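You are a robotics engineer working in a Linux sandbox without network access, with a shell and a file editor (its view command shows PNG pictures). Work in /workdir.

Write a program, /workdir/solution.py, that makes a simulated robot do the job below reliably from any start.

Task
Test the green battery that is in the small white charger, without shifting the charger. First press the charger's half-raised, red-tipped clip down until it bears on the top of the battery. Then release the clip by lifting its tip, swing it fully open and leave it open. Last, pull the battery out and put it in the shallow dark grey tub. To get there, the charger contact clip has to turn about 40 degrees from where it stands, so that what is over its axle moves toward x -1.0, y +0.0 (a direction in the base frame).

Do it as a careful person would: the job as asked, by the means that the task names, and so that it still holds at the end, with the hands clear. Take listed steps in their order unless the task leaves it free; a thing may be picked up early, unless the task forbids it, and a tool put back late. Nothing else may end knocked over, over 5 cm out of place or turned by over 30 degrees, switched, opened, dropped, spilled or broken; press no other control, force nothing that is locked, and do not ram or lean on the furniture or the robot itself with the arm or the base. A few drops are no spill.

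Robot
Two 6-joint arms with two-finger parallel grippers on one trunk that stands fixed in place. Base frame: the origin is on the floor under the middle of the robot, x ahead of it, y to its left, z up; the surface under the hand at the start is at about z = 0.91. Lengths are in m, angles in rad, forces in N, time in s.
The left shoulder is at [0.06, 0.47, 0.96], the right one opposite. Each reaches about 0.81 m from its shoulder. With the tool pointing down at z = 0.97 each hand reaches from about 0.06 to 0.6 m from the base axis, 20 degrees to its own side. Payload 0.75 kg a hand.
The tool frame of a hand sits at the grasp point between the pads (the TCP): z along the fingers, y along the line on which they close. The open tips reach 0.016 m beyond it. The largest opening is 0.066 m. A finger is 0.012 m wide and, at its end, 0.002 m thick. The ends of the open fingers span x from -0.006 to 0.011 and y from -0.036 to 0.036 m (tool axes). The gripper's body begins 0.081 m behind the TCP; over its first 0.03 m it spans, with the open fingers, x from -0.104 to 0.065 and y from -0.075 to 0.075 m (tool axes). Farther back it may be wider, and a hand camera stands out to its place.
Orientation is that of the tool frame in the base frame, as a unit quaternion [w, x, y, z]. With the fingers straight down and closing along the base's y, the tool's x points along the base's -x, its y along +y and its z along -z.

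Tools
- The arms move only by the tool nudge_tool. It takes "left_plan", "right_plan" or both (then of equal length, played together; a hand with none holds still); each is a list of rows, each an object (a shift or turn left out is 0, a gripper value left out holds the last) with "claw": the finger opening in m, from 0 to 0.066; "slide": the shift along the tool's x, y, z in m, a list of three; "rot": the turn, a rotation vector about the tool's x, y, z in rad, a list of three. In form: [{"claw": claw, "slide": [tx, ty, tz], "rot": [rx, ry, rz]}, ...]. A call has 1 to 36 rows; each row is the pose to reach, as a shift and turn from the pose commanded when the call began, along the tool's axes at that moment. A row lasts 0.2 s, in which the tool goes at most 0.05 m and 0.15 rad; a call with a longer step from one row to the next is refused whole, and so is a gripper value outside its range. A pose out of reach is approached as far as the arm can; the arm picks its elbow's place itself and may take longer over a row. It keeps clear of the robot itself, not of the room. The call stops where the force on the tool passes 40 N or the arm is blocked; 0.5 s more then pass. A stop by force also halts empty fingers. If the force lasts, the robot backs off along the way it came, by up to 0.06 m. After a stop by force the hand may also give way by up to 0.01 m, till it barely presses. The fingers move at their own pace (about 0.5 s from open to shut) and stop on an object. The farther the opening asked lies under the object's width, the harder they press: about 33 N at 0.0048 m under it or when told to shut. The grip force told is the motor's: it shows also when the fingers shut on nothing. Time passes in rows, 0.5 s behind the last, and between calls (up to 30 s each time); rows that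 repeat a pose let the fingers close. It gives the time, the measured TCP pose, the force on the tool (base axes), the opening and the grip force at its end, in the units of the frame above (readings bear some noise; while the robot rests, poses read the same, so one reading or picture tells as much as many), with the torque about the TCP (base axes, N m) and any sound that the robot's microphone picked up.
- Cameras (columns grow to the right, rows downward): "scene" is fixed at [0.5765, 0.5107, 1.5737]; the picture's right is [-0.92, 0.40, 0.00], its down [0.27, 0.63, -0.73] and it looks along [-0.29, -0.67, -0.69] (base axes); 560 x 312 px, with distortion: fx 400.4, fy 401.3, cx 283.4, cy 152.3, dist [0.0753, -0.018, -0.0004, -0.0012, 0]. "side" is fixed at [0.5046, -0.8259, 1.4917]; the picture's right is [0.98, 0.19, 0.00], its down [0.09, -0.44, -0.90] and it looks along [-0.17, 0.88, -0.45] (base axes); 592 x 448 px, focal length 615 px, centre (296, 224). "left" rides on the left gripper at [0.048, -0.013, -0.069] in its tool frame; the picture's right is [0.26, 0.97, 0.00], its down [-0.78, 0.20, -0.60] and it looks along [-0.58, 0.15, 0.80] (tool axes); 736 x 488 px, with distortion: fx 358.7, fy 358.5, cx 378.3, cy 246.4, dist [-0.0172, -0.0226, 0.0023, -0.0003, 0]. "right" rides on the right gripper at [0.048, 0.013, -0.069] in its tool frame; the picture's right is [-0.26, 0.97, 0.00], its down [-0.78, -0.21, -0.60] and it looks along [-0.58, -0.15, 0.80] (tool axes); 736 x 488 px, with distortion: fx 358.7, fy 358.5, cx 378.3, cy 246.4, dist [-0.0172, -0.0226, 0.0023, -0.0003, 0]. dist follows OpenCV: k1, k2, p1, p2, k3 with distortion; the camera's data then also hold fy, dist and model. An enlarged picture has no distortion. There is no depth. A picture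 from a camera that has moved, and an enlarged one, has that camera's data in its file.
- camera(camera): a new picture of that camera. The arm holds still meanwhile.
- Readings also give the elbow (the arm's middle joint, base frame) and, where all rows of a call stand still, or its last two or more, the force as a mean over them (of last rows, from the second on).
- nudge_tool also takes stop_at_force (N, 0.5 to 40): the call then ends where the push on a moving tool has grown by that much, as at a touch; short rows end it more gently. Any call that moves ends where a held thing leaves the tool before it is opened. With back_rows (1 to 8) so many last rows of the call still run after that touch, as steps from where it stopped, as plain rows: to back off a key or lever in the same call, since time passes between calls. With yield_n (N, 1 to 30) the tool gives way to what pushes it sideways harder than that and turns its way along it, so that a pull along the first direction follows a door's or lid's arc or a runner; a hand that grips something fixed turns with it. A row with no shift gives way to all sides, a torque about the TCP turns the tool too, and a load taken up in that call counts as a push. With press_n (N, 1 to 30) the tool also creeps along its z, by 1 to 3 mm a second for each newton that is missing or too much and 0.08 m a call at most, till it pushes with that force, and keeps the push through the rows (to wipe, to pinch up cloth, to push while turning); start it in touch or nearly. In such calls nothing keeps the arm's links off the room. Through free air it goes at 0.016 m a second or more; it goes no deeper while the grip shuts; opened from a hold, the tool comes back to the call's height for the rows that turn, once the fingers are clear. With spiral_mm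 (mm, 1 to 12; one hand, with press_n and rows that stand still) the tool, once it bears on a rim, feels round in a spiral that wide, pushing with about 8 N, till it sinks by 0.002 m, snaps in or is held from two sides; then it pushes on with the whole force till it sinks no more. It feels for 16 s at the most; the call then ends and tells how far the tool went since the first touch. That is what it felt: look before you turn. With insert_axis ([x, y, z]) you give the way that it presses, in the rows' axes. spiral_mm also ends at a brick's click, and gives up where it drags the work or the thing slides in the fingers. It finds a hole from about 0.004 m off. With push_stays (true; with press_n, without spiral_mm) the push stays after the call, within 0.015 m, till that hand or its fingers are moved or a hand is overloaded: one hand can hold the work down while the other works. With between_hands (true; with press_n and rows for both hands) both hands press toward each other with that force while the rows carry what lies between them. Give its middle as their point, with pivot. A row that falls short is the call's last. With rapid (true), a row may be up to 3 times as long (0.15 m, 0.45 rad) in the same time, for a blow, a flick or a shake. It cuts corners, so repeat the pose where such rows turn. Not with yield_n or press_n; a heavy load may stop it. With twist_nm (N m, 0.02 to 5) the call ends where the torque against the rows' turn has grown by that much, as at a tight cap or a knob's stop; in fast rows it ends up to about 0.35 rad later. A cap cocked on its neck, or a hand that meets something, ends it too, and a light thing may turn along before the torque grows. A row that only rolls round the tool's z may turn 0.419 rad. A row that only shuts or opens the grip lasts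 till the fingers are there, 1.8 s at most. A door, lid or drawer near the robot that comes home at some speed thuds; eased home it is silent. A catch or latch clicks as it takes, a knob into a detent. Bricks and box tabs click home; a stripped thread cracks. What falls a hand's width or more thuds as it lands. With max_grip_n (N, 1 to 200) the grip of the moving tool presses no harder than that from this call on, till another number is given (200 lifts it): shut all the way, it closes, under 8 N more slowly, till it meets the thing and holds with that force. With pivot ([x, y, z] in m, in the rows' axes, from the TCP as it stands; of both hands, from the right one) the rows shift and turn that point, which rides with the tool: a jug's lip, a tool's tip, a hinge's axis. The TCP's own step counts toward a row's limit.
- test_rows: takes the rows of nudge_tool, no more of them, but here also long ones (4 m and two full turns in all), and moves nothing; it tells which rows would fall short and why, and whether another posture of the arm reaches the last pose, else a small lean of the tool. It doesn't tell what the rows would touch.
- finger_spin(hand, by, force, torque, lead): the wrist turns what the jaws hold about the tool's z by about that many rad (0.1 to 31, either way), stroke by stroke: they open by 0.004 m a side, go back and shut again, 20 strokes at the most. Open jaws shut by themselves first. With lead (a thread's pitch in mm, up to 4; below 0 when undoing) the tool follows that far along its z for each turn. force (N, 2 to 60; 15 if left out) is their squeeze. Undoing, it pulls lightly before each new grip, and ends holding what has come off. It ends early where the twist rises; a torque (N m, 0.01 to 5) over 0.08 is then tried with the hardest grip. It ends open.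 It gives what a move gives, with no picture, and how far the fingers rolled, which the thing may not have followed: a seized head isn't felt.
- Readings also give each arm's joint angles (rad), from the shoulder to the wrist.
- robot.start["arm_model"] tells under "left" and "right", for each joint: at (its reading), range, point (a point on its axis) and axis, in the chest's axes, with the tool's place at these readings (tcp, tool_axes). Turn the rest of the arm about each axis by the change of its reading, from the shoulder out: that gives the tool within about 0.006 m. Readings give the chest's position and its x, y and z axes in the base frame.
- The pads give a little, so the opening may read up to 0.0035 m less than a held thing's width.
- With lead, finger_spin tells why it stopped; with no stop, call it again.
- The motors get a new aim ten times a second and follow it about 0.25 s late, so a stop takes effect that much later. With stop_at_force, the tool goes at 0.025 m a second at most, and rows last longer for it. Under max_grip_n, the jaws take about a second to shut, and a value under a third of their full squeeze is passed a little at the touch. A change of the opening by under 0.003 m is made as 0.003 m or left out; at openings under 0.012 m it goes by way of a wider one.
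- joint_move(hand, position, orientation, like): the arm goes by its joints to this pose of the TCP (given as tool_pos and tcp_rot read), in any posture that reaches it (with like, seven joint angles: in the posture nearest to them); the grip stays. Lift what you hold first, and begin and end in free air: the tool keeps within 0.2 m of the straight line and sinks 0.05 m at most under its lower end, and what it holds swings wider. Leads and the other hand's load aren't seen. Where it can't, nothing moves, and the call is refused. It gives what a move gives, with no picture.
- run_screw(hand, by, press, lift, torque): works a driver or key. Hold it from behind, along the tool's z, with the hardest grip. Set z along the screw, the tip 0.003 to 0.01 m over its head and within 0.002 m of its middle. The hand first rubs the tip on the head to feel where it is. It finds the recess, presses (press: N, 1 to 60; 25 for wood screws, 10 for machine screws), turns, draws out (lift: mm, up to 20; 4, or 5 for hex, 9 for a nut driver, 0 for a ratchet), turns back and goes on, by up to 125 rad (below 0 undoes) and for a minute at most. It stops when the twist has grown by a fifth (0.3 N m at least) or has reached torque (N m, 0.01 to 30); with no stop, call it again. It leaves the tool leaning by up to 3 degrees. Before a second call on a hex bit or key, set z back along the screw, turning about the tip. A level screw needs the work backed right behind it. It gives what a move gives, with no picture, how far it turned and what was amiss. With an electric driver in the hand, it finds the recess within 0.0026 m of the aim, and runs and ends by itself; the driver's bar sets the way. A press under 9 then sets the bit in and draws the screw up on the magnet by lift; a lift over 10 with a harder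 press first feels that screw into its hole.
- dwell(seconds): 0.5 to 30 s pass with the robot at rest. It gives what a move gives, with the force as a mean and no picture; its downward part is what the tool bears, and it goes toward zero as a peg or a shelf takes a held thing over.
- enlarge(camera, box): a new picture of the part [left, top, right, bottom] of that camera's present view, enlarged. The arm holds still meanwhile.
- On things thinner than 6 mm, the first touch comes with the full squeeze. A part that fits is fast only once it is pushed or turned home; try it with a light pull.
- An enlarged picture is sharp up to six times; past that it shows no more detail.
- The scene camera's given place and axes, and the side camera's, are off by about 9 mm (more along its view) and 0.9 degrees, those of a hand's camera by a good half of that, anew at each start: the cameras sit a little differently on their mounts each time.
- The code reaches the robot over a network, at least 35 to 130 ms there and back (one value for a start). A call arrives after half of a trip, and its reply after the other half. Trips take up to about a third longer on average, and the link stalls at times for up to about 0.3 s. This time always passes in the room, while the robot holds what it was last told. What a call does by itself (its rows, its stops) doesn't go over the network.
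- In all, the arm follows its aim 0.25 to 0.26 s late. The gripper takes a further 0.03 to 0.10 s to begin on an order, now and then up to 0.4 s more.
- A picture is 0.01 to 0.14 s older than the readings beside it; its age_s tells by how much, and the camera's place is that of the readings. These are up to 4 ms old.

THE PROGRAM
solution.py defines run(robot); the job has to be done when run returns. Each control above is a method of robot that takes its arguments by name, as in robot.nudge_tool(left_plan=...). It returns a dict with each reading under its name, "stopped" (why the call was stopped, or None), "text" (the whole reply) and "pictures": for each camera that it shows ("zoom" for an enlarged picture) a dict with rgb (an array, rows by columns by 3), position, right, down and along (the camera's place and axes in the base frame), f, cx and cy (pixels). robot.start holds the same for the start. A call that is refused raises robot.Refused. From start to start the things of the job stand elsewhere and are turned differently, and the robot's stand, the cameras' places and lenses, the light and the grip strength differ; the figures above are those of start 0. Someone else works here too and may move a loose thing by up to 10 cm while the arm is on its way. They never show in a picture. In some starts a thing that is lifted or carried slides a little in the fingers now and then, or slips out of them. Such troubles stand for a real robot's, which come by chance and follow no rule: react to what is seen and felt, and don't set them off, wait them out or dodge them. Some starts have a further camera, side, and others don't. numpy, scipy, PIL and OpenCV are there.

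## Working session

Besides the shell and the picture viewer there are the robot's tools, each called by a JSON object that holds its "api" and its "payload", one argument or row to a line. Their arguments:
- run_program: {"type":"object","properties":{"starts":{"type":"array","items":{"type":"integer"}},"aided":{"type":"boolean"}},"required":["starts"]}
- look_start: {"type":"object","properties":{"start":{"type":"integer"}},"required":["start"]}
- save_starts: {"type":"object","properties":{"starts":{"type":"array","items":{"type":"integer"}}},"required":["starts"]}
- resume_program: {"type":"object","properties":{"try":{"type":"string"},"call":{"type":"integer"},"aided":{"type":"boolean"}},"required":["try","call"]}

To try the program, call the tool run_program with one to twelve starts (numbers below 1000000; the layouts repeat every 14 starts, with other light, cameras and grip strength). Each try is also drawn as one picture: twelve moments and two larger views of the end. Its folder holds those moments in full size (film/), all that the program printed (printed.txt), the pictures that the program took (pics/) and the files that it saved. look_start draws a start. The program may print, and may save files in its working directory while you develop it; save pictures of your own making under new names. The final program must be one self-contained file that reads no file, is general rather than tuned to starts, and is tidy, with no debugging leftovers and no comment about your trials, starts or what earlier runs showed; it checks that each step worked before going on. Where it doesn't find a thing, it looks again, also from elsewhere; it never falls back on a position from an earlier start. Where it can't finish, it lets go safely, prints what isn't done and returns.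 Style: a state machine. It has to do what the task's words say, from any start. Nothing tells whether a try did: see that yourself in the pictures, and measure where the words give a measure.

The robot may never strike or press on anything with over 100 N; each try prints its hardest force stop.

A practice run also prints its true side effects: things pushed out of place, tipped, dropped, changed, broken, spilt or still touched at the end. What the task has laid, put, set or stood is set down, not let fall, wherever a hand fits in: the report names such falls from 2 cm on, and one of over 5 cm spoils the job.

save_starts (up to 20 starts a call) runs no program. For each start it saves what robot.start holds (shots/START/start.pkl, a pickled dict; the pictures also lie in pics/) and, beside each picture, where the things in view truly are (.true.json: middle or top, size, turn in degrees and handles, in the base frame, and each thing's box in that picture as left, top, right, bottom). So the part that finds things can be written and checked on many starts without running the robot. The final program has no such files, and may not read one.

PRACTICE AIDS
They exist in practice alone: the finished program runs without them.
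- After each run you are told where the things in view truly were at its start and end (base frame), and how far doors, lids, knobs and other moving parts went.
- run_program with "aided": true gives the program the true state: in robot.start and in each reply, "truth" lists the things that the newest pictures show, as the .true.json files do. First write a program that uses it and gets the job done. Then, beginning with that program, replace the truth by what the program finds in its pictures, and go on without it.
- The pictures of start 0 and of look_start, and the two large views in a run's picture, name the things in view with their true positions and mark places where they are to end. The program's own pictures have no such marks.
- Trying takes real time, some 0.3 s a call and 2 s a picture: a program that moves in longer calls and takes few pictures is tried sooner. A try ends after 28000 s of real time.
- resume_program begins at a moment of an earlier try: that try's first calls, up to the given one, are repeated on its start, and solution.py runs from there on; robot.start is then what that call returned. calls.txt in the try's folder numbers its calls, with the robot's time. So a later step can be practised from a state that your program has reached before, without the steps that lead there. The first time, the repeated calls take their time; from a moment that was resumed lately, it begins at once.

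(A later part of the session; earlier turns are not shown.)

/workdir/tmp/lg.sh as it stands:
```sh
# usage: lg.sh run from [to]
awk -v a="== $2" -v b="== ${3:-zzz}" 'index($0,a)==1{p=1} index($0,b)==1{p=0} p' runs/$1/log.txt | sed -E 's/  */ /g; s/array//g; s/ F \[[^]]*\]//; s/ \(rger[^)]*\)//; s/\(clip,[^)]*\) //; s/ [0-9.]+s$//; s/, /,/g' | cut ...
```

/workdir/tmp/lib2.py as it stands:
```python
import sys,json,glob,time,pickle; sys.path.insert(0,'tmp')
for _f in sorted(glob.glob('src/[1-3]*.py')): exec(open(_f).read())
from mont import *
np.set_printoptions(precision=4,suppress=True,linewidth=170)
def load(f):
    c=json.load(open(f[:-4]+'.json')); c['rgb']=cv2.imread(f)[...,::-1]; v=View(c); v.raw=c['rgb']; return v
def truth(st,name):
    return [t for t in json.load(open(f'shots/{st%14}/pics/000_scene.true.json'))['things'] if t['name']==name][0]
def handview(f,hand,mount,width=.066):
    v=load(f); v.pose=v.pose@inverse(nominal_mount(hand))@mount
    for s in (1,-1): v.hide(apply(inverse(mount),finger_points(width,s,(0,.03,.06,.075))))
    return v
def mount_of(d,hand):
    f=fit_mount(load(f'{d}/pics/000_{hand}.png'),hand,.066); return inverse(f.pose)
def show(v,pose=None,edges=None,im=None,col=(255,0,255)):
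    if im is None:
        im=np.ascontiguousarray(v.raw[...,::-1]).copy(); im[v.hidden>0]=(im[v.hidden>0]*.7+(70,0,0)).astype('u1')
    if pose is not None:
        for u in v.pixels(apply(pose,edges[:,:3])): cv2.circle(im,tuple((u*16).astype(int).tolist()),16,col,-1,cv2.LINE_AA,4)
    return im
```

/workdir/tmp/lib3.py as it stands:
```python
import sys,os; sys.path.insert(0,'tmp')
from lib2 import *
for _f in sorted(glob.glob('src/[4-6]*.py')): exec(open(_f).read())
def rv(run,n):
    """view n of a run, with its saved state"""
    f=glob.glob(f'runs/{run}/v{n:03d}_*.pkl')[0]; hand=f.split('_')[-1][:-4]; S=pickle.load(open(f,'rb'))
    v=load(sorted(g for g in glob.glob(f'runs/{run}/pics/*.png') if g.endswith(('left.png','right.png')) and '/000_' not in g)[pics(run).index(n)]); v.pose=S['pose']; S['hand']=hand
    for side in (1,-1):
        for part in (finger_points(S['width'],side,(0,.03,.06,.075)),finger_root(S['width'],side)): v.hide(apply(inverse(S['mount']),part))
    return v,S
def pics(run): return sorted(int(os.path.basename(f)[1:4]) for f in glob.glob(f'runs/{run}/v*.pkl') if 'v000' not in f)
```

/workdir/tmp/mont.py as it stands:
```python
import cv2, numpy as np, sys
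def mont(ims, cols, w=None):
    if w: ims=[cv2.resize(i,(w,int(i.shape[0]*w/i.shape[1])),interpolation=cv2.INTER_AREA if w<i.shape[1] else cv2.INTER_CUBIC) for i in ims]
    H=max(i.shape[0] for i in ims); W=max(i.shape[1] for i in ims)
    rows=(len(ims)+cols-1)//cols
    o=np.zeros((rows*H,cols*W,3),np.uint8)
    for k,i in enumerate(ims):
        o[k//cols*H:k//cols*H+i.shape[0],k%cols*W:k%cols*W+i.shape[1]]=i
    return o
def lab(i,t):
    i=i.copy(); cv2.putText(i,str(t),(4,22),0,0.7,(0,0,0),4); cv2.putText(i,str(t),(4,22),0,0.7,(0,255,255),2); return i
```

```bash
cd /workdir; cat src/30_things.py; cat dev/debug.py
```

```text
# ---------------------------------------------------------------- the hand

LOWER_TIP = np.array([0.0076, 0, 0.016])
UPPER_TIP = np.array([-0.0024, 0, 0.016])
PINCH = np.array([0.0026, 0, 0.008])
SHUT, RELEASE, WIDE = 0.003, 0.021, 0.066


def block(*spans, spacing=0.02):
    return grid(*[np.linspace(a, b, 2 + int((b - a) / spacing)) for a, b in spans])


BODY = np.vstack([block((-0.03, 0.03), (-0.075, 0.075), (-0.11, -0.081)),
                  block((0.03, 0.065), (-0.035, 0.035), (-0.1, -0.071)),
                  block((-0.115, -0.03), (-0.035, 0.035), (-0.15, -0.1)),
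                  block((-0.04, 0.04), (-0.04, 0.04), (-0.24, -0.11), spacing=0.04)])


def finger_points(width, side, depths):
    """Corners of a finger, in the tool's frame, at these distances behind its end."""
    return np.array([(x, side * (width / 2 + y), LOWER_TIP[2] - d) for d in depths
                     for y, flare in ((0.08 * d, 0.29), (0.002 + 0.41 * d, 0.22))
                     for x in (UPPER_TIP[0] - 0.345 * d, LOWER_TIP[0] + flare * d)])


def finger_root(width, side):
    return grid((-0.028, 0.024), side * (width / 2 + np.array([0.006, 0.042])), (-0.07, -0.04))


def hand_points(width):
    return np.vstack([BODY] + [finger_points(width, side, np.arange(0, 0.08, 0.012)) for side in (1, -1)])


def nominal_mount(hand):
    side = 1 if hand == 'left' else -1
    right, along = np.array([0.256 * side, 0.9667, 0]), np.array([-0.577, 0.153 * side, 0.802])
    axes = Rotation.from_matrix(np.transpose([right, np.cross(along, right), along])).as_matrix()
    return frame(axes, (0.048, -0.013 * side, -0.071))


def fit_mount(view, hand, width):
    """The pose of the tool in its own camera, from the outline of the open fingers."""
    edges = []
    for side in (1, -1):
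        inner = side * width / 2 * Y
        upper, lower = UPPER_TIP + inner, LOWER_TIP + inner
        edges += [segment(upper, lower, Z, 8, 0.2),
                  segment(upper, upper + (-0.017, side * 0.0045, -0.05), (-1, -side, 0), 16, 0.05),
                  segment(lower + side * 0.0017 * Y, lower + (0.0063, side * 0.014, -0.03),
                          (1, side, 0), 12, 0.08)]
    edges, image = np.vstack(edges), view.layer(brightness)
    pose = best_shift(view, image, inverse(nominal_mount(hand)), edges, 0.033, gap=3, most=0.3)
    return fit_edges(view, image, pose, edges, [0.005] * 3 + [0.004] * 3, (14, 8, 5, 3), least=0.12)


# ---------------------------------------------------------------- the charger
# Its frame lies on its top face, under the battery, with x toward the clip's post.

DECK_Z = COUNTER_Z + 0.0165
CLIP_AXLE = np.array([0.020, 0, 0.0555])
CLIP_LENGTH, CLIP_UNDER, CLIP_OVER, CLIP_OPEN = 0.0575, -0.001, 0.005, rad(100)
CHARGER_BLOCKS = [(-0.068, 0.042, 0.04, 0), (-0.012, 0.025, 0.013, 0.02), (0.015, 0.04, 0.013, 0.115)]
SEATED = frame(turn(np.pi / 2 * Y), (0, 0, 0.028))
DASH_X, DASH_GAP = -0.03675, 0.0189
LAMPS = np.array([(-0.0075, -0.028, 0), (-0.0075, 0.028, 0)])
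PANEL = np.vstack([rectangle(-0.0533, -0.0314, -0.025, 0.025, 0.0025)]
                  + [arc(lamp, 0.0033, rad(np.arange(0, 360, 30))) for lamp in LAMPS])
DASHES = np.vstack([rectangle(-0.04, -0.0335, y, y + 0.0141, 0.002) for y in (-0.0165, 0.0024)])


def on_clip(angle, along, over):
    """A point that rides on the clip, in the charger's frame."""
    return CLIP_AXLE + turn(angle * Y) @ (-along, 0, over)


def upright(view, fit, height, slack):
    """Whether a fitted thing stands about upright and about at its height."""
    pose = view.pose @ fit.pose
    return pose[2, 2] > np.cos(rad(14)) and abs(pose[2, 3] - height) < slack


def holds_battery(view, fit):
    return shows_green(view, fit.pose @ SEATED, -0.006, 0.003)


def placed(view, fit, height):
    """A fitted thing's pose, slid along the line of sight to its known height."""
    eye, pose = view.pose[:3, 3], view.pose @ fit.pose
    return level(eye + (pose[:3, 3] - eye) * (height - eye[2]) / (pose[2, 3] - eye[2]), yaw_of(pose))


def find_charger(view):
    """Look all over a picture for the charger, by the two dashes of its display."""
    grey, dashes = brightness(*np.moveaxis(view.rgb, 2, 0)), []
    for size in (15, 41):
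        light = cv2.morphologyEx(grey, cv2.MORPH_CLOSE, np.ones((size, size), np.uint8))
        dark = (grey < 0.62 * light) & (view.hidden == 0)
        _, _, stats, middles = cv2.connectedComponentsWithStats(dark.astype(np.uint8))
        for count, middle in zip(stats[1:, cv2.CC_STAT_AREA], middles[1:]):
            if 8 <= count < 4000:
                a, b, c = view.on_plane(middle + [(0, 0), (1, 0), (0, 1)], DECK_Z)
                area = count * norm(np.cross(b - a, c - a))
                if 35e-6 < area < 200e-6 and all(norm(a - other) > 0.002 for other in dashes):
                    dashes.append(a)
    eye, image, fits = view.pose[:3, 3], view.layer(paleness), []
    for a, b in itertools.permutations(dashes, 2):
        if 0.75 < norm(a - b) / DASH_GAP < 1.3:
            middle = eye + ((a + b) / 2 - eye) * DASH_GAP / norm(a - b)
            pose = inverse(view.pose) @ level(middle, np.arctan2(*(a - b)[:2] * [-1, 1])) @ shift(-DASH_X, 0, 0)
            mm = 1e-3 * view.focal[0] / max(pose[2, 3], 0.05)
            fits.append(fit_edges(view, image, pose, np.vstack([PANEL, DASHES]), [0.02] * 3 + [0.06] * 3,
                                  (max(4, 3 * mm), max(3, 2 * mm), 3, 2)))
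    fits = [f for f in fits if f.in_view > 0.45 and f.agree > 0.7 and upright(view, f, DECK_Z, 0.05)]
    return best_fit(f for f in fits if holds_battery(view, f)) or best_fit(f for f in fits if f.in_view > 0.9 and f.agree > 0.8)


def track_charger(view, charger, span, lean):
    """Fit the charger near where it is thought to be. Its display shows dashes or a reading."""
    pose, image = inverse(view.pose) @ charger, view.layer(paleness)
    green = battery_edges(pose @ SEATED, 0.004)[0]
    green = np.c_[apply(SEATED, green[:, :3]), green[:, 3:6] @ SEATED[:3, :3].T, green[:, 6:] @ SEATED[:3, :3].T]
    for edges in (np.vstack([PANEL, green, DASHES]), np.vstack([PANEL, green])):
        start = best_shift(view, image, pose, edges, span)
        fit = fit_edges(view, image, start, edges, [0.005] * 3 + [lean] * 3, (5, 3, 2, 2))
        if fit.in_view > 0.3 and fit.agree > 0.62 and upright(view, fit, DECK_Z, 0.03):
            return fit
    return None


def clip_angle(view, fit, default=None):
    """The clip's angle, from its red tip; the default if that isn't seen."""
    angles = rad(np.arange(-8, 108, 0.5))
    block = grid(np.linspace(-0.047, -0.0587, 5), np.linspace(-0.008, 0.008, 7), (CLIP_UNDER, CLIP_OVER))
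    tips = np.array([CLIP_AXLE + block @ turn(angle * Y).T for angle in angles])
    red = np.nan_to_num(view.layer(redness)) > 0.15
    outlines = view.pixels(apply(fit.pose, tips))
    swept, scores = np.zeros(red.shape, np.uint8), []
    cv2.fillConvexPoly(swept, cv2.convexHull(outlines.reshape(-1, 2).astype(np.int32)), 1)
    red &= cv2.dilate(swept, np.ones((7, 7), np.uint8)) > 0
    for outline in outlines:
        tip = np.zeros(red.shape, np.uint8)
        cv2.fillConvexPoly(tip, cv2.convexHull((16 * outline).astype(np.int32)), 1, shift=4)
        scores.append(np.count_nonzero(red[tip > 0]) / max(np.count_nonzero(red | (tip > 0)), 1))
    weights = np.clip(np.array(scores) - 0.93 * max(scores), 0, None)
    return np.average(angles, weights=weights) if max(scores) > 0.25 else default


# ---------------------------------------------------------------- the battery
# Its frame lies in its middle, with x along it toward the green foot.

BATTERY_RADIUS, BATTERY_END, BAND_X = 0.007, 0.0243, -0.0105
BATTERY_POINTS = np.array([(x, BATTERY_RADIUS * np.cos(a), BATTERY_RADIUS * np.sin(a))
                           for x in (-BATTERY_END, BAND_X, BATTERY_END) for a in rad(np.arange(0, 360, 30))])
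GREEN_POINTS = BATTERY_POINTS[12:]
GREEN_RADIUS = 0.0066  # the glossy limb mirrors what is around it


def battery_edges(pose, foot=BATTERY_END):
    """Edges of the battery as the camera sees it: the green part up to `foot`, and the two ends."""
    eye = inverse(pose)[:3, 3]
    facing = np.arctan2(eye[2], eye[1])
    limb = np.arccos(BATTERY_RADIUS / max(norm(eye[1:]), 0.02))

    def ring(x, middle, outward):
        angles = middle + np.linspace(-1, 1, 9)
        return arc((0, 0, x), BATTERY_RADIUS, angles, outward * Z)[:, [2, 0, 1, 5, 3, 4, 8, 6, 7]]

    green = [ring(BAND_X, facing, -1)]
    for angle in (facing - limb, facing + limb):
        out = np.array([0, np.cos(angle), np.sin(angle)])
        ends = [GREEN_RADIUS * out + x * X for x in (BAND_X + 0.001, foot)]
        green.append(segment(*ends, out, int((foot - BAND_X) / 0.0018), 0.05))
    ends = [ring(side * BATTERY_END, facing + np.pi * (side * eye[0] > BATTERY_END), side) for side in (1, -1)]
    return np.vstack(green), np.vstack(ends)


def fit_battery(view, pose, spread):
    image = view.layer(ungreenness)
    for reaches in ((10, 6), (4, 3)):
        fit = fit_edges(view, image, pose, np.vstack(battery_edges(pose)), spread, reaches, 0.04, 1.8)
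        pose = fit.pose
    return fit


def green_patches(view):
    """The convex outline of each green patch, in pixels."""
    green = (np.nan_to_num(view.layer(greenness)) > 0.1).astype(np.uint8)
    green = cv2.morphologyEx(green, cv2.MORPH_CLOSE, np.ones((5, 5), np.uint8))
    outlines = cv2.findContours(green, cv2.RETR_EXTERNAL, cv2.CHAIN_APPROX_NONE)[0]
    return [cv2.convexHull(outline.astype(np.float32)) for outline in outlines if cv2.contourArea(outline) > 15]


def overlap(view, pose, patch):
    """How well the green part of a battery, at a pose in the camera, covers a patch: 0 to 1."""
    outline = cv2.convexHull(view.pixels(apply(pose, GREEN_POINTS)).astype(np.float32))
    shared = cv2.intersectConvexConvex(outline, patch)[0]
    return shared / (cv2.contourArea(outline) + cv2.contourArea(patch) - shared)


def cap_paleness(view, pose):
    """How pale the picture is where a battery's white cap would be: 0 to 1."""
    eye = unit(inverse(pose)[:3, 3] * [0, 1, 1])
    cap = np.linspace(-0.022, -0.013, 6)[:, None] * X + BATTERY_RADIUS * eye
    pale = view.layer(lambda r, g, b: paleness(r, g, b) / (brightness(r, g, b) + 40))
    return np.nan_to_num(sample(pale, view.pixels(apply(pose, cap))[None]), nan=0.65).mean()


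def find_battery(view, ground):
    """Fits of the battery, lying or standing, to each green patch of about its size."""
    fits, to_camera, to_middle = [], inverse(view.pose), shift(-(BAND_X + BATTERY_END) / 2, 0, 0)
    for patch in green_patches(view):
        moments = cv2.moments(patch)
        pixel = np.array([moments['m10'], moments['m01']]) / moments['m00']
        floor = min(ground(view.on_plane(pixel, COUNTER_Z + 0.012)[0]), DECK_Z)
        middle = view.on_plane(pixel, floor + BATTERY_RADIUS)[0]
        yaw = max(rad(np.arange(0, 180, 6)), key=lambda y: overlap(view, to_camera @ level(middle, y) @ to_middle, patch))
        upright_middle = view.on_plane(pixel, floor + (BATTERY_END - BAND_X) / 2)[0]
        rated = []
        for pose, odds in ((level(middle, yaw), 0), (level(middle, yaw + np.pi), 0),
                           (frame(SEATED[:3, :3], upright_middle), -0.3)):
            pose = to_camera @ pose @ to_middle
            if overlap(view, pose, patch) > 0.45:
                fit = fit_battery(view, pose, [0.005, 0.005, 0.002, 0.01, 0.03, 0.15])
                cover = overlap(view, fit.pose, patch)
                fit.agree = max(fit.agree, cover)
                rated.append((odds + cover + cap_paleness(view, fit.pose), fit))
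        fits += [max(rated, key=lambda pair: pair[0])[1]] if rated else []
    return [fit for fit in fits if fit.in_view > 0.5 and fit.agree > 0.65]


def shows_green(view, pose, start, end):
    """Whether a stretch of a battery, at a pose in the camera, shows in the picture."""
    points = grid(np.linspace(start, end, 5), (-0.002, 0, 0.002), [-BATTERY_RADIUS])
    return (sample(view.layer(greenness), view.pixels(apply(pose, points))[None]) > 0.08).mean() > 0.4


def held_as(pose):
    """A battery's pose in the tool, centred between the pads and with its z away from the hand."""
    along = unit(pose[:3, 0] * [1, 0, 1])
    side = Y * np.sign(along[0])
    return frame(np.transpose([along, side, np.cross(along, side)]), pose[:3, 3] * [1, 0, 1])


def find_held(view, mount, grasp):
    """The battery's pose in the fingers, in which it may have slid or turned."""
    to_camera, rated = inverse(mount), []
    patch = max(green_patches(view), key=lambda p: overlap(view, to_camera @ grasp, p), default=None)
    if patch is None:
        return grasp
    for slide, swing in grid(np.arange(-0.024, 0.0241, 0.001), rad(np.arange(-60, 61, 4))):
        pose = shift(*PINCH) @ frame(turn(swing * Y)) @ shift(*-PINCH) @ grasp @ shift(slide, 0, 0)
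        rated.append((overlap(view, to_camera @ pose, patch) - 4 * abs(slide) - 0.12 * abs(swing), pose))
    cover, pose = max(rated, key=lambda pair: pair[0])
    return pose if cover > 0.6 else grasp


# ---------------------------------------------------------------- the tub
# Its frame lies on the counter, under its middle, with x along it.

TUB_OUTER, TUB_BOTTOM = np.array([0.048, 0.033]), np.array([0.037, 0.022])
TUB_FLOOR, TUB_HEIGHT, TUB_SLOPE = 0.004, 0.020, 0.004


def tub_ring(inset, z, corner):
    x, y = TUB_OUTER - inset
    rows = [segment((-x + corner, s * y, z), (x - corner, s * y, z), s * Y, 16, 0.02) for s in (1, -1)]
    rows += [segment((s * x, -y + corner, z), (s * x, y - corner, z), s * X, 10, 0.03) for s in (1, -1)]
    for sx, sy in grid((1, -1), (1, -1)):
        middle = np.arctan2(sy, sx)
        rows.append(arc((sx * (x - corner), sy * (y - corner), z), corner, middle + rad([-25, 0, 25])))
    return np.vstack(rows)


def tub_edges(view, pose):
    """The tub's outline as the camera sees it: of rim and foot, the outer one at each point."""
    rings = np.array([tub_ring(0, 0.0185, 0.015), tub_ring(0.0065, 0.001, 0.0095)])
    at, across = normals(view, pose, rings[0])
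    outermost = np.argmax(((view.pixels(apply(pose, rings[..., :3])) - at) * across).sum(-1), 0)
    return rings[outermost, np.arange(rings.shape[1])]


def fit_tub(view, tub, span, lean):
    """Fit the tub near where it is thought to be."""
    pose = inverse(view.pose) @ tub
    mm = 1e-3 * view.focal[0] / max(pose[2, 3], 0.05)
    gleam = np.ones((1 + 2 * int(1.3 * mm),) * 2, np.uint8)
    image = view.layer(lambda *rgb: cv2.morphologyEx(colourfulness(*rgb), cv2.MORPH_OPEN, gleam))
    pose = best_shift(view, image, pose, tub_edges(view, pose), span, gap=max(1.5, 1.5 * mm), most=0.45)
    for reaches in ((max(3, 4 * mm), max(3, 2.5 * mm)), (max(2, 1.5 * mm), max(2, 1.2 * mm))):
        fit = fit_edges(view, image, pose, tub_edges(view, pose), [0.008] * 3 + [lean, lean, 0.08],
                        reaches, 0.14, max(0.8, 0.7 * mm))
        pose = fit.pose
    return fit


def track_tub(view, tub):
    """The tub's fit, from a narrow search or, if that agrees badly, from a wide one; or None."""
    best = None
    for span in (0.014, 0.03):
        fit = fit_tub(view, tub, span, 0.03)
        if fit.in_view > 0.15 and fit.agree > (best.agree if best else 0.65) and upright(view, fit, COUNTER_Z, 0.03):
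            best = fit
        if best and best.agree > 0.9:
            break
    return best


def find_tub(view, charger):
    """Look all over a picture for a dark grey patch of the tub's shape. Give its fit, or None."""
    cell = 0.0025
    xs, ys = np.arange(0.15, 0.9, cell), np.arange(-0.7, 0.7, cell)
    top = view.read(liveliness, np.stack(np.meshgrid(xs, ys, COUNTER_Z + 0.012, indexing='ij'), -1)[:, :, 0])
    if np.isfinite(top).sum() < 500:
        return None
    dark = np.clip(1.7 - 4 * top / np.nanpercentile(top, 85), 0, 1)
    dark = np.nan_to_num(dark, nan=0.4).astype(np.float32)
    near = np.stack(np.meshgrid(*[np.arange(-30, 31) * cell] * 2, indexing='ij'), -1)
    yaws, scores = rad(np.arange(0, 180, 7.5)), []
    for yaw in yaws:
        out = (np.abs(near @ turn(yaw * Z)[:2, :2]) - TUB_OUTER).max(-1)
        inside, around = out < -0.003, (out > 0.005) & (out < 0.018)
        scores.append(cv2.filter2D(dark, -1, inside / inside.sum() - around / around.sum()))
    scores, fits = np.array(scores), []
    while len(fits) < 8 and scores.max() > 0.3:
        k, i, j = np.unravel_index(np.argmax(scores), scores.shape)
        fits.append(fit_tub(view, level((xs[i], ys[j], COUNTER_Z), yaws[k]), 0.012, 0.03))
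        scores[:, max(i - 20, 0):i + 20, max(j - 20, 0):j + 20] = 0
    return best_fit(f for f in fits if f.in_view > 0.4 and f.score > 1.08 and upright(view, f, COUNTER_Z, 0.05)
                    and apart(placed(view, f, COUNTER_Z), charger)[0] > 0.075)


def is_bare(view, spot, charger):
    """Whether the counter around a spot has the colour that it has around the charger."""
    ring = np.array([arc(np.zeros(3), 1, rad(np.arange(0, 360, 15)))[:, :3]])
    around = (*charger[:2, 3], COUNTER_Z) + 0.1 * ring
    disc = spot + ring * np.linspace(0.01, 0.08, 6)[:, None, None]
    hues = [view.read(lambda r, g, b: (r - b) / (r + g + b + 20), points) for points in (around, disc)]
    if np.isnan(hues[0]).all():
        return False
    return (np.abs(hues[1] - np.nanmedian(hues[0])) < 0.1).mean() > 0.97


np.set_printoptions(precision=4,suppress=True,linewidth=200,legacy='1.25')
VERB=open('/dev/null','w')
import atexit,sys,time
LOG=open('log.txt','w',buffering=1)
def log(*a): print(*a,file=LOG)
TRUTH={}
def truth_of(r):
    for t in r.get('truth') or []:
        TRUTH[t['name']+('*' if 'top' in t and t['name']=='battery tub' else '')]=t
def truth_line():
    T=TRUTH; o=[]
    if 'charger contact clip' in T: o.append(('clip',T['charger contact clip']['now']))
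    for n in ('rechargeable battery','battery charger','battery tub*'):
        if n in T: t=T[n]; o.append((n[-4:],t.get('centre',t.get('top')),t.get('tilt'),t.get('yaw')))
    return ' '.join(str(x) for x in o).replace("'",'').replace(', ',',')
_follow=Arm.follow
def follow(s,path,claw=None,learn=True):
    ok=_follow(s,path,claw,learn); g=s.chain.tool(path[-1])
    log('   ',s.hand[0],'t',s.last['time'],len(path),'to',g[:3,3].round(3),'err',((s.reading[:3,3]-g[:3,3])*1000).round(1),'F',s.last[s.hand+'_contact_force'],'w',s.width,'' if ok else ('STOP',s.last['stopped'],[k for k in s.last if 'reach' in k]),*[(k,s.last[k]) for k in s.last if not k.startswith(('left','right','chest')) and k not in('time','text','stopped','truth','pictures')])
    if not ok: print('STOP',s.last['time'],s.last['stopped'],[k for k in s.last if 'reach' in k])
    return ok
Arm.follow=follow
_take=Arm.take
def take(s,r): s.last=r; _take(s,r)
Arm.take=take
_grip=Arm.grip
def grip(s,w):
    if s.grasp is not None:
        s.snap(); b=TRUTH.get('rechargeable battery'); NOTE.append(f"rel z={b and b['centre'][2]}")
    _grip(s,w); log('    grip',w,s.width,s.last[s.hand+'_finger_force'])
Arm.grip=grip
def fs(f): return f and (round(float(f.in_view),2),round(float(f.agree),2))
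import pickle
class Spy:
    def __init__(s,r): s._r=r; s.n=0; truth_of(r.start)
    def __getattr__(s,k):
        v=getattr(s._r,k)
        if k in('camera','enlarge','nudge_tool','joint_move'):
            def f(**a):
                s.n+=1; r=v(**a)
                if k in('camera','enlarge'):
                    TRUTH.clear(); truth_of(r); log('  pic',s.n,a.get('camera'),truth_line())
                return r
            return f
        return v
def wrapf(name,fmt):
    f=globals()[name]
    def g(*a,**k):
        t=time.time(); r=f(*a,**k); log('   ',name,fmt(r,*a),f'{time.time()-t:.1f}s'); return r
    globals()[name]=g
wrapf('find_charger',lambda r,*a:fs(r)); wrapf('track_charger',lambda r,*a:fs(r)); wrapf('track_tub',lambda r,*a:fs(r))
wrapf('find_tub',lambda f,v,c:f and (fs(f),(v.pose@f.pose)[:3,3].round(3))); wrapf('find_battery',lambda r,v,g:[(fs(f),(v.pose@f.pose)[:3,3].round(3),round(float((v.pose@f.pose)[2,0]),2)) for f in r])
wrapf('shows_green',lambda r,*a:r); wrapf('clip_angle',lambda r,*a:r and round(np.degrees(r),1))
wrapf('find_held',lambda r,*a:((r[:3,3]*1e3).round(1),round(np.degrees(np.arctan2(r[2,0],r[0,0])),1),'same' if r is a[2] else ''))
_view=Arm.view
def view(s,p):
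    v=_view(s,p)
    if p is not s.robot.start["pictures"][s.hand]: pickle.dump(dict(pose=v.pose,mount=s.mount,width=s.width,grasp=s.grasp,charger=JOB and JOB.room.charger,tub=JOB and JOB.room.tub,truth=dict(TRUTH)),open(f"v{s.robot.n:03d}_{s.hand}.pkl","wb"))
    return v
Arm.view=view
_locate=Arm.locate
def locate(s,*a,**k):
    P=_locate(s,*a,**k); log('    located',P[:3,3].round(4),'yaw',round(np.degrees(yaw_of(P)),1),'rise',round(s.rise*1e3,1),'lean',np.degrees(turn_of(s.lean)).round(1)); return P
Arm.locate=locate
_home=Job.home_in
def home_in(s,plan,sight):
    def p():
        m=plan(); log('    plan',m and (m.tool[:3,3].round(3),'z',m.tool[:3,2].round(2),'x',m.tool[:3,0].round(2),'lift',round(m.lift*1e3,1),'cost',round(m.cost*1e3,1),'open',m.opening,'str',round(float(s.arm.chain.stretch(m.tool)),2))); return m
    return _home(s,p,sight)
Job.home_in=home_in
_lower=Arm.lower
def lower(s,pose,slack):
    zs=[]; snd=s.send
    def send(a,c): r=snd(a,c); zs.append(round((s.pose[2,3]-pose[2,3])*1e3,1)); return r
    s.send=send
    try: _lower(s,pose,slack)
    finally: del s.send
    log('    lower',slack,zs,'xy',((s.pose-pose)[:2,3]*1e3).round(1))
Arm.lower=lower
JOB=None; PATH=[]; NOTE=PATH
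def wraps(name):
    f=getattr(Job,name)
    def g(s):
        global JOB; JOB=s
        log('==',name,s.arm.hand,s.arm.last['time']); PATH.append(name); return f(s)
    setattr(Job,name,g)
for n in 'survey approach press open pull carry relay pick recover check withdraw'.split(): wraps(n)
_run=run
def run(robot):
    try: _run(Spy(robot))
    finally: print(' '.join(PATH))
```

```bash
cd /workdir; python3 tmp/v.py 023_start408 33 34 60 110; cat tmp/v.py; ls runs/023_start408 | head -20
```

```text
import sys; sys.path.insert(0,'tmp')
from lib3 import *
run=sys.argv[1]; ns=[int(a) for a in sys.argv[2:]] or pics(run)
cv2.imwrite('tmp/a.png',mont([lab(show(rv(run,n)[0]),n) for n in ns],3 if len(ns)<10 else 4,500 if len(ns)<10 else 380))
calls.txt
film
film.png
log.txt
pics
printed.txt
solution.py
v003_left.pkl
v005_left.pkl
v007_left.pkl
v013_left.pkl
v020_left.pkl
v022_left.pkl
v028_left.pkl
v037_left.pkl
v039_left.pkl
v052_left.pkl
v060_right.pkl
v062_right.pkl
v066_left.pkl
  File "/workdir/tmp/v.py", line 4, in <module>
    cv2.imwrite('tmp/a.png',mont([lab(show(rv(run,n)[0]),n) for n in ns],3 if len(ns)<10 else 4,500 if len(ns)<10 else 380))
                                           ~~^^^^^^^
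  File "/workdir/tmp/lib3.py", line 6, in rv
    f=glob.glob(f'runs/{run}/v{n:03d}_*.pkl')[0]; hand=f.split('_')[-1][:-4]; S=pickle.load(open(f,'rb'))
      ~~~~~~~~~~~~~~~~~~~~~~~~~~~~~~~~~~~~~~~^^^
IndexError: list index out of range
```

View /workdir/tmp/a.png

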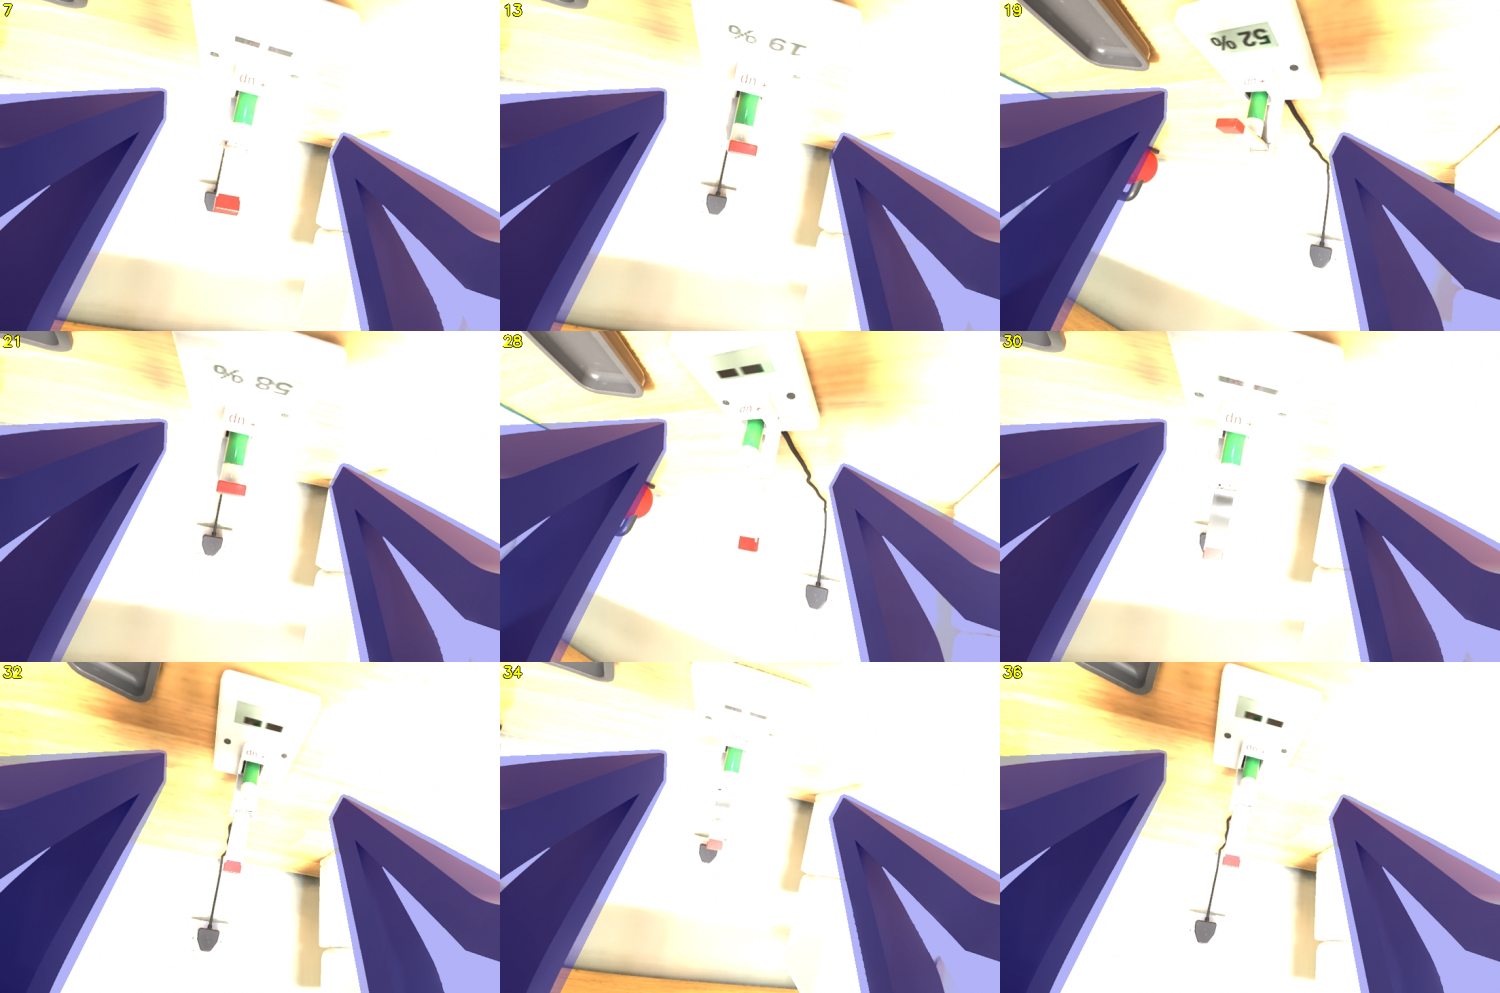

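```bash
cd /workdir; ls runs/023_start408/pics | head -20; cat tmp/lib3.py
```

```text
000_left.json
000_left.png
000_right.json
000_right.png
000_scene.json
000_scene.png
000_side.json
000_side.png
004_left.json
004_left.png
006_left.json
006_left.png
008_left.json
008_left.png
016_left.json
016_left.png
025_left.json
025_left.png
028_left.json
028_left.png
import sys,os; sys.path.insert(0,'tmp')
from lib2 import *
for _f in sorted(glob.glob('src/[4-6]*.py')): exec(open(_f).read())
def rv(run,n):
    """view n of a run, with its saved state"""
    f=glob.glob(f'runs/{run}/v{n:03d}_*.pkl')[0]; hand=f.split('_')[-1][:-4]; S=pickle.load(open(f,'rb'))
    v=load(sorted(g for g in glob.glob(f'runs/{run}/pics/*.png') if g.endswith(('left.png','right.png')) and '/000_' not in g)[pics(run).index(n)]); v.pose=S['pose']; S['hand']=hand
    for side in (1,-1):
        for part in (finger_points(S['width'],side,(0,.03,.06,.075)),finger_root(S['width'],side)): v.hide(apply(inverse(S['mount']),part))
    return v,S
def pics(run): return sorted(int(os.path.basename(f)[1:4]) for f in glob.glob(f'runs/{run}/v*.pkl') if 'v000' not in f)
```

View /workdir/runs/023_start408/film.png

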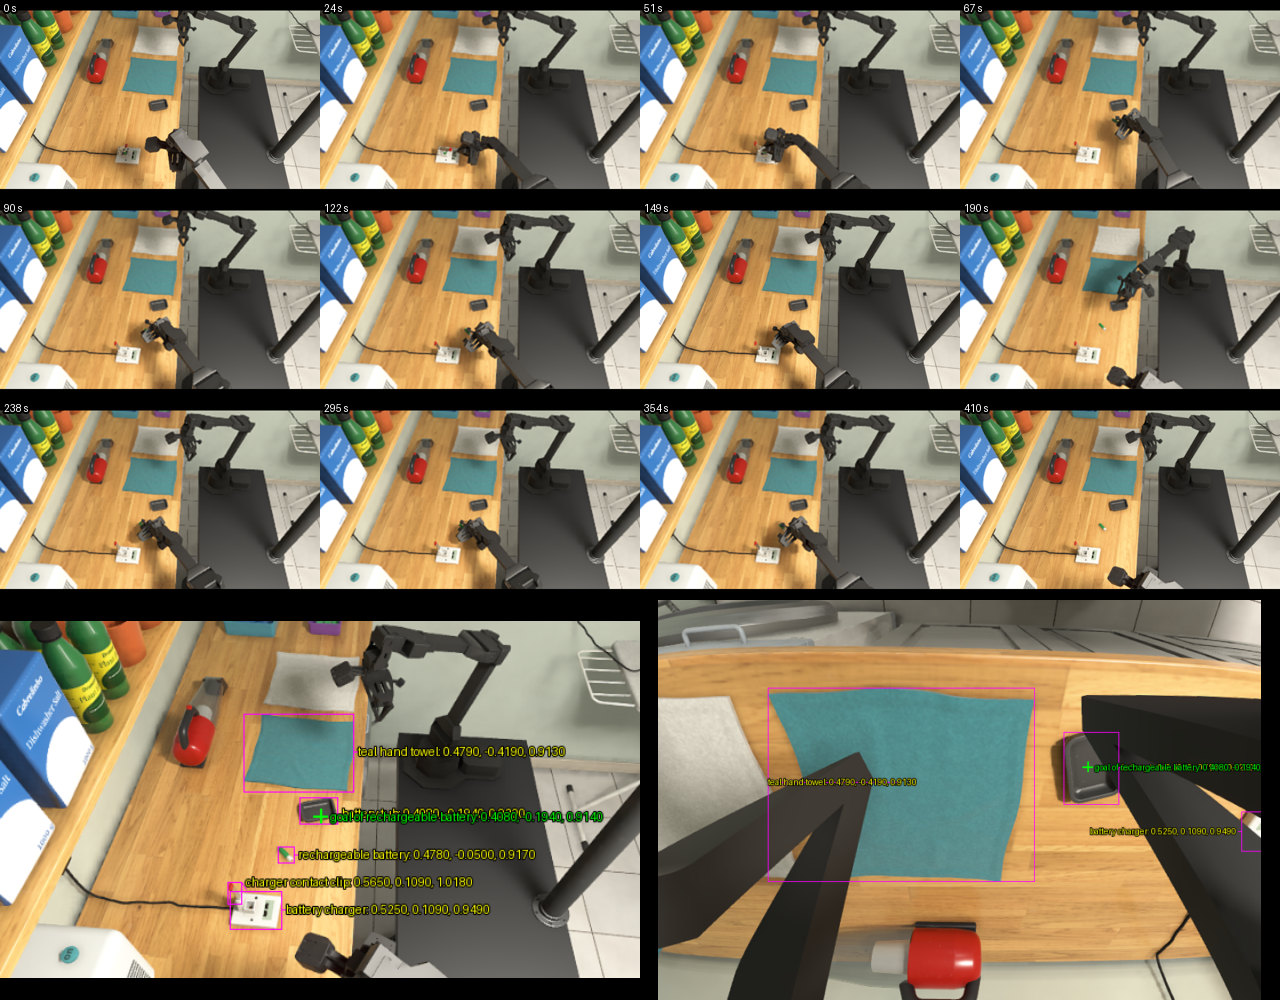

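{"api": "save_starts", "payload": {
  "starts": [403,408]
}}

```text
shots/403: start.pkl, pics/000_scene.true.json, pics/000_right.true.json, pics/000_left.true.json, pics/000_side.true.json
shots/408: start.pkl, pics/000_scene.true.json, pics/000_right.true.json, pics/000_left.true.json, pics/000_side.true.json
```

```bash
cd /workdir; cat tmp/p1.py; cat tmp/lib2.py; sh tmp/lg.sh 023_start403 carry | head -40; grep -E "located|==" runs/023_start408/log.txt | head -20
```

```text
import sys; sys.path.insert(0,'tmp')
from lib2 import *
for f in sorted(glob.glob('src/[45]*.py')): exec(open(f).read())
class R: pass
for st in range(14):
    r=R(); r.start=pickle.load(open(f'shots/{st}/start.pkl','rb'))
    arms={h:Arm(r,h) for h in HANDS}
    b=truth(st,'rechargeable battery')['centre']; t=[t for t in json.load(open(f'shots/{st}/pics/000_scene.true.json'))['things'] if t['name']=='battery tub' and 'top' in t][0]
    room=Room(); room.charger=level((*b[:2],DECK_Z),0); room.tub=level((*t['top'][:2],COUNTER_Z),rad(t['yaw']))
    M=pointing(0,rad(35)); tool=frame(M,np.array([0,0,.04])-M@(.0025,0,.007)); grasp=inverse(tool)@SEATED
    h='left' if b[1]>0 else 'right'; t0=time.time()
    m=plan_lay(arms[h],room,grasp,room.tub,.016); t1=time.time()
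    def d(m,a): 
        if not m: return None
        B=inverse(room.tub)@m.battery
        return f"lift {m.lift*1e3:.1f} cost {m.cost*1e3:.1f} xy {B[:2,3]*1e3} yaw {np.degrees(yaw_of(B)):.0f} tilt {np.degrees(-np.arcsin(B[2,0])):.0f} elev {np.degrees(-np.arcsin(m.tool[2,2])):.0f} str {a.chain.stretch(m.tool):.2f}"
    o='right' if h=='left' else 'left'
    rated=rate_grasps(arms[o],room); t2=time.time()
    g,c=min(rated,key=lambda r:r[1])
    print(st,h,d(m,arms[h]),f'{t1-t0:.2f}s | other {t2-t1:.1f}s n={sum(c<1 for _,c in rated)}',d(plan_lay(arms[o],room,g,room.tub,.016),arms[o]))
import sys,json,glob,time,pickle; sys.path.insert(0,'tmp')
for _f in sorted(glob.glob('src/[1-3]*.py')): exec(open(_f).read())
from mont import *
np.set_printoptions(precision=4,suppress=True,linewidth=170)
def load(f):
    c=json.load(open(f[:-4]+'.json')); c['rgb']=cv2.imread(f)[...,::-1]; v=View(c); v.raw=c['rgb']; return v
def truth(st,name):
    return [t for t in json.load(open(f'shots/{st%14}/pics/000_scene.true.json'))['things'] if t['name']==name][0]
def handview(f,hand,mount,width=.066):
    v=load(f); v.pose=v.pose@inverse(nominal_mount(hand))@mount
    for s in (1,-1): v.hide(apply(inverse(mount),finger_points(width,s,(0,.03,.06,.075))))
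    return v
def mount_of(d,hand):
    f=fit_mount(load(f'{d}/pics/000_{hand}.png'),hand,.066); return inverse(f.pose)
def show(v,pose=None,edges=None,im=None,col=(255,0,255)):
    if im is None:
        im=np.ascontiguousarray(v.raw[...,::-1]).copy(); im[v.hidden>0]=(im[v.hidden>0]*.7+(70,0,0)).astype('u1')
    if pose is not None:
        for u in v.pixels(apply(pose,edges[:,:3])): cv2.circle(im,tuple((u*16).astype(int).tolist()),16,col,-1,cv2.LINE_AA,4)
    return im
== carry left 59.8
 pic 31 scene (tery,[0.482,0.109,0.983],0,90.0) (tub*,[0.543,-0.03,0.914],None,-25.0)
 pic 32 side (tery,[0.482,0.109,0.983],0,90.0) (tub*,[0.543,-0.03,0.914],None,-25.0)
 find_tub None
 find_tub ((1.0,0.98),([ 0.54 ,-0.039,0.916]))
 plan None
== relay left 59.8
 pic 33 scene (tery,[0.482,0.11,0.983],0,90.0) (tub*,[0.543,-0.03,0.914],None,-25.0)
 pic 34 side (tery,[0.482,0.11,0.983],0,90.0) (tub*,[0.543,-0.03,0.914],None,-25.0)
 plan (([ 0.366,-0.077,0.924]),'z',([ 0.43,-0.38,-0.82]),'x',([ 0.61,-0.55,0.57]),'lift',3.5,'cost',3.8,'open',0.021,'str',0.88)
 l t 72.8 39 to [ 0.38 -0.016 1.003] err [ 0.2 -0.8 -1.5] w 0.0127 
 pic 37 left (tery,[0.399,-0.02,0.994],89,-134.0) (tub*,[0.543,-0.03,0.914],None,-25.0)
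 find_held (([13.,0.,15.]),39.0,'')
 plan (([ 0.365,-0.077,0.924]),'z',([ 0.47,-0.42,-0.78]),'x',([ 0.58,-0.52,0.63]),'lift',3.5,'cost',-0.4,'open',0.021,'str',0.86)
 l t 75.2 6 to [ 0.365 -0.077 0.958] err [ 0.5 0.3 -3.3] w 0.0127 
 l t 76.4 1 to [ 0.365 -0.077 0.958] err [-1.3 0.6 1.6] w 0.0127 
 pic 40 left (tery,[0.386,-0.079,0.954],92,-134.0) (tub*,[0.543,-0.03,0.914],None,-25.0)
 find_held (([13.,0.,15.]),39.0,'')
 plan (([ 0.365,-0.077,0.924]),'z',([ 0.47,-0.42,-0.78]),'x',([ 0.58,-0.52,0.63]),'lift',3.5,'cost',-0.9,'open',0.021,'str',0.86)
 l t 77.8 1 to [ 0.365 -0.077 0.958] err [ 1.4 1.9 -0.5] w 0.0127 
 l t 79.0 1 to [ 0.365 -0.077 0.958] err [-0.7 -0.1 -1.6] w 0.0127 
 l t 81.1 6 to [ 0.365 -0.077 0.94 ] err [-0.7 -0.5 0.8] w 0.0127 
 lower 0.012 [12.8,9.7,6.1,2.7,0.9,-1.6,-1.6,-1.7] xy [-0.2 -1.1]
 pic 51 left (tery,[0.387,-0.08,0.921],93,-134.0) (tub*,[0.543,-0.03,0.914],None,-25.0)
 grip 0.021 0.0207 0.1
 l t 91.5 6 to [ 0.365 -0.077 0.958] err [-0.6 0.1 0.4] w 0.0207 
 grip 0.066 0.0658 0.0
== pick left 92.9
 l t 102.9 37 to [0.28 0.35 1.164] err [-2.3 -0.6 1.5] w 0.0658 
 plan (([ 0.382,-0.092,0.926]),'z',([ 0.,0.,-1.]),'x',([-0.74,0.67,-0. ]),'lift',1.0,'cost',19.9,'open',0.032,'str',0.86)
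 r t 106.5 13 to [ 0.376 -0.086 1.012] err [ 2.5 1.1 -3.9] w 0.066 
 pic 58 right (tery,[0.389,-0.078,0.917],90,-133.0) (tub*,[0.543,-0.03,0.914],None,-25.0)
 find_battery [((1.0,1.0),([ 0.395,-0.076,0.917]),0.13)]
 plan (([ 0.397,-0.077,0.926]),'z',([-0.,-0.,-1.]),'x',([-0.71,0.71,-0. ]),'lift',1.0,'cost',18.6,'open',0.032,'str',0.9)
 r t 108.4 4 to [ 0.397 -0.077 0.956] err [ 0.2 1. -0.7] w 0.066 
 pic 60 right (tery,[0.389,-0.078,0.917],90,-133.0) (tub*,[0.543,-0.03,0.914],None,-25.0)
 find_battery [((1.0,0.97),([ 0.392,-0.074,0.915]),0.13)]
 plan (([ 0.393,-0.076,0.926]),'z',([-0.,-0.,-1.]),'x',([-0.71,0.7 ,-0. ]),'lift',1.0,'cost',18.0,'open',0.032,'str',0.89)
 r t 109.7 1 to [ 0.393 -0.076 0.955] err [0.7 0.9 0.7] w 0.066 
 grip 0.032 0.0319 0.0
== survey left 0.0
== approach left 0.0
    located [0.5405 0.1027 0.9265] yaw -0.8 rise -4.3 lean [-2.5  4.1  0. ]
    located [0.5347 0.0861 0.9265] yaw -3.1 rise -10.3 lean [-1.1  3.9  0. ]
    located [0.534  0.0884 0.9265] yaw -3.2 rise -9.6 lean [-1.4  3.8  0. ]
    located [0.5341 0.0919 0.9265] yaw -1.0 rise -9.6 lean [-1.5  3.8  2.3]
== press left 10.9
    located [0.534  0.0917 0.9265] yaw -1.0 rise -8.8 lean [-1.3  3.9  2.3]
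== open left 22.7
    located [0.5342 0.0916 0.9265] yaw -1.0 rise -9.2 lean [-1.4  3.6  2.3]
== pull left 41.4
== carry left 54.6
== relay left 54.6
== pick left 90.0
== recover right 106.4
== pick right 108.6
== carry left 149.0
== relay left 149.0
== pick left 171.2
== recover right 187.7
```

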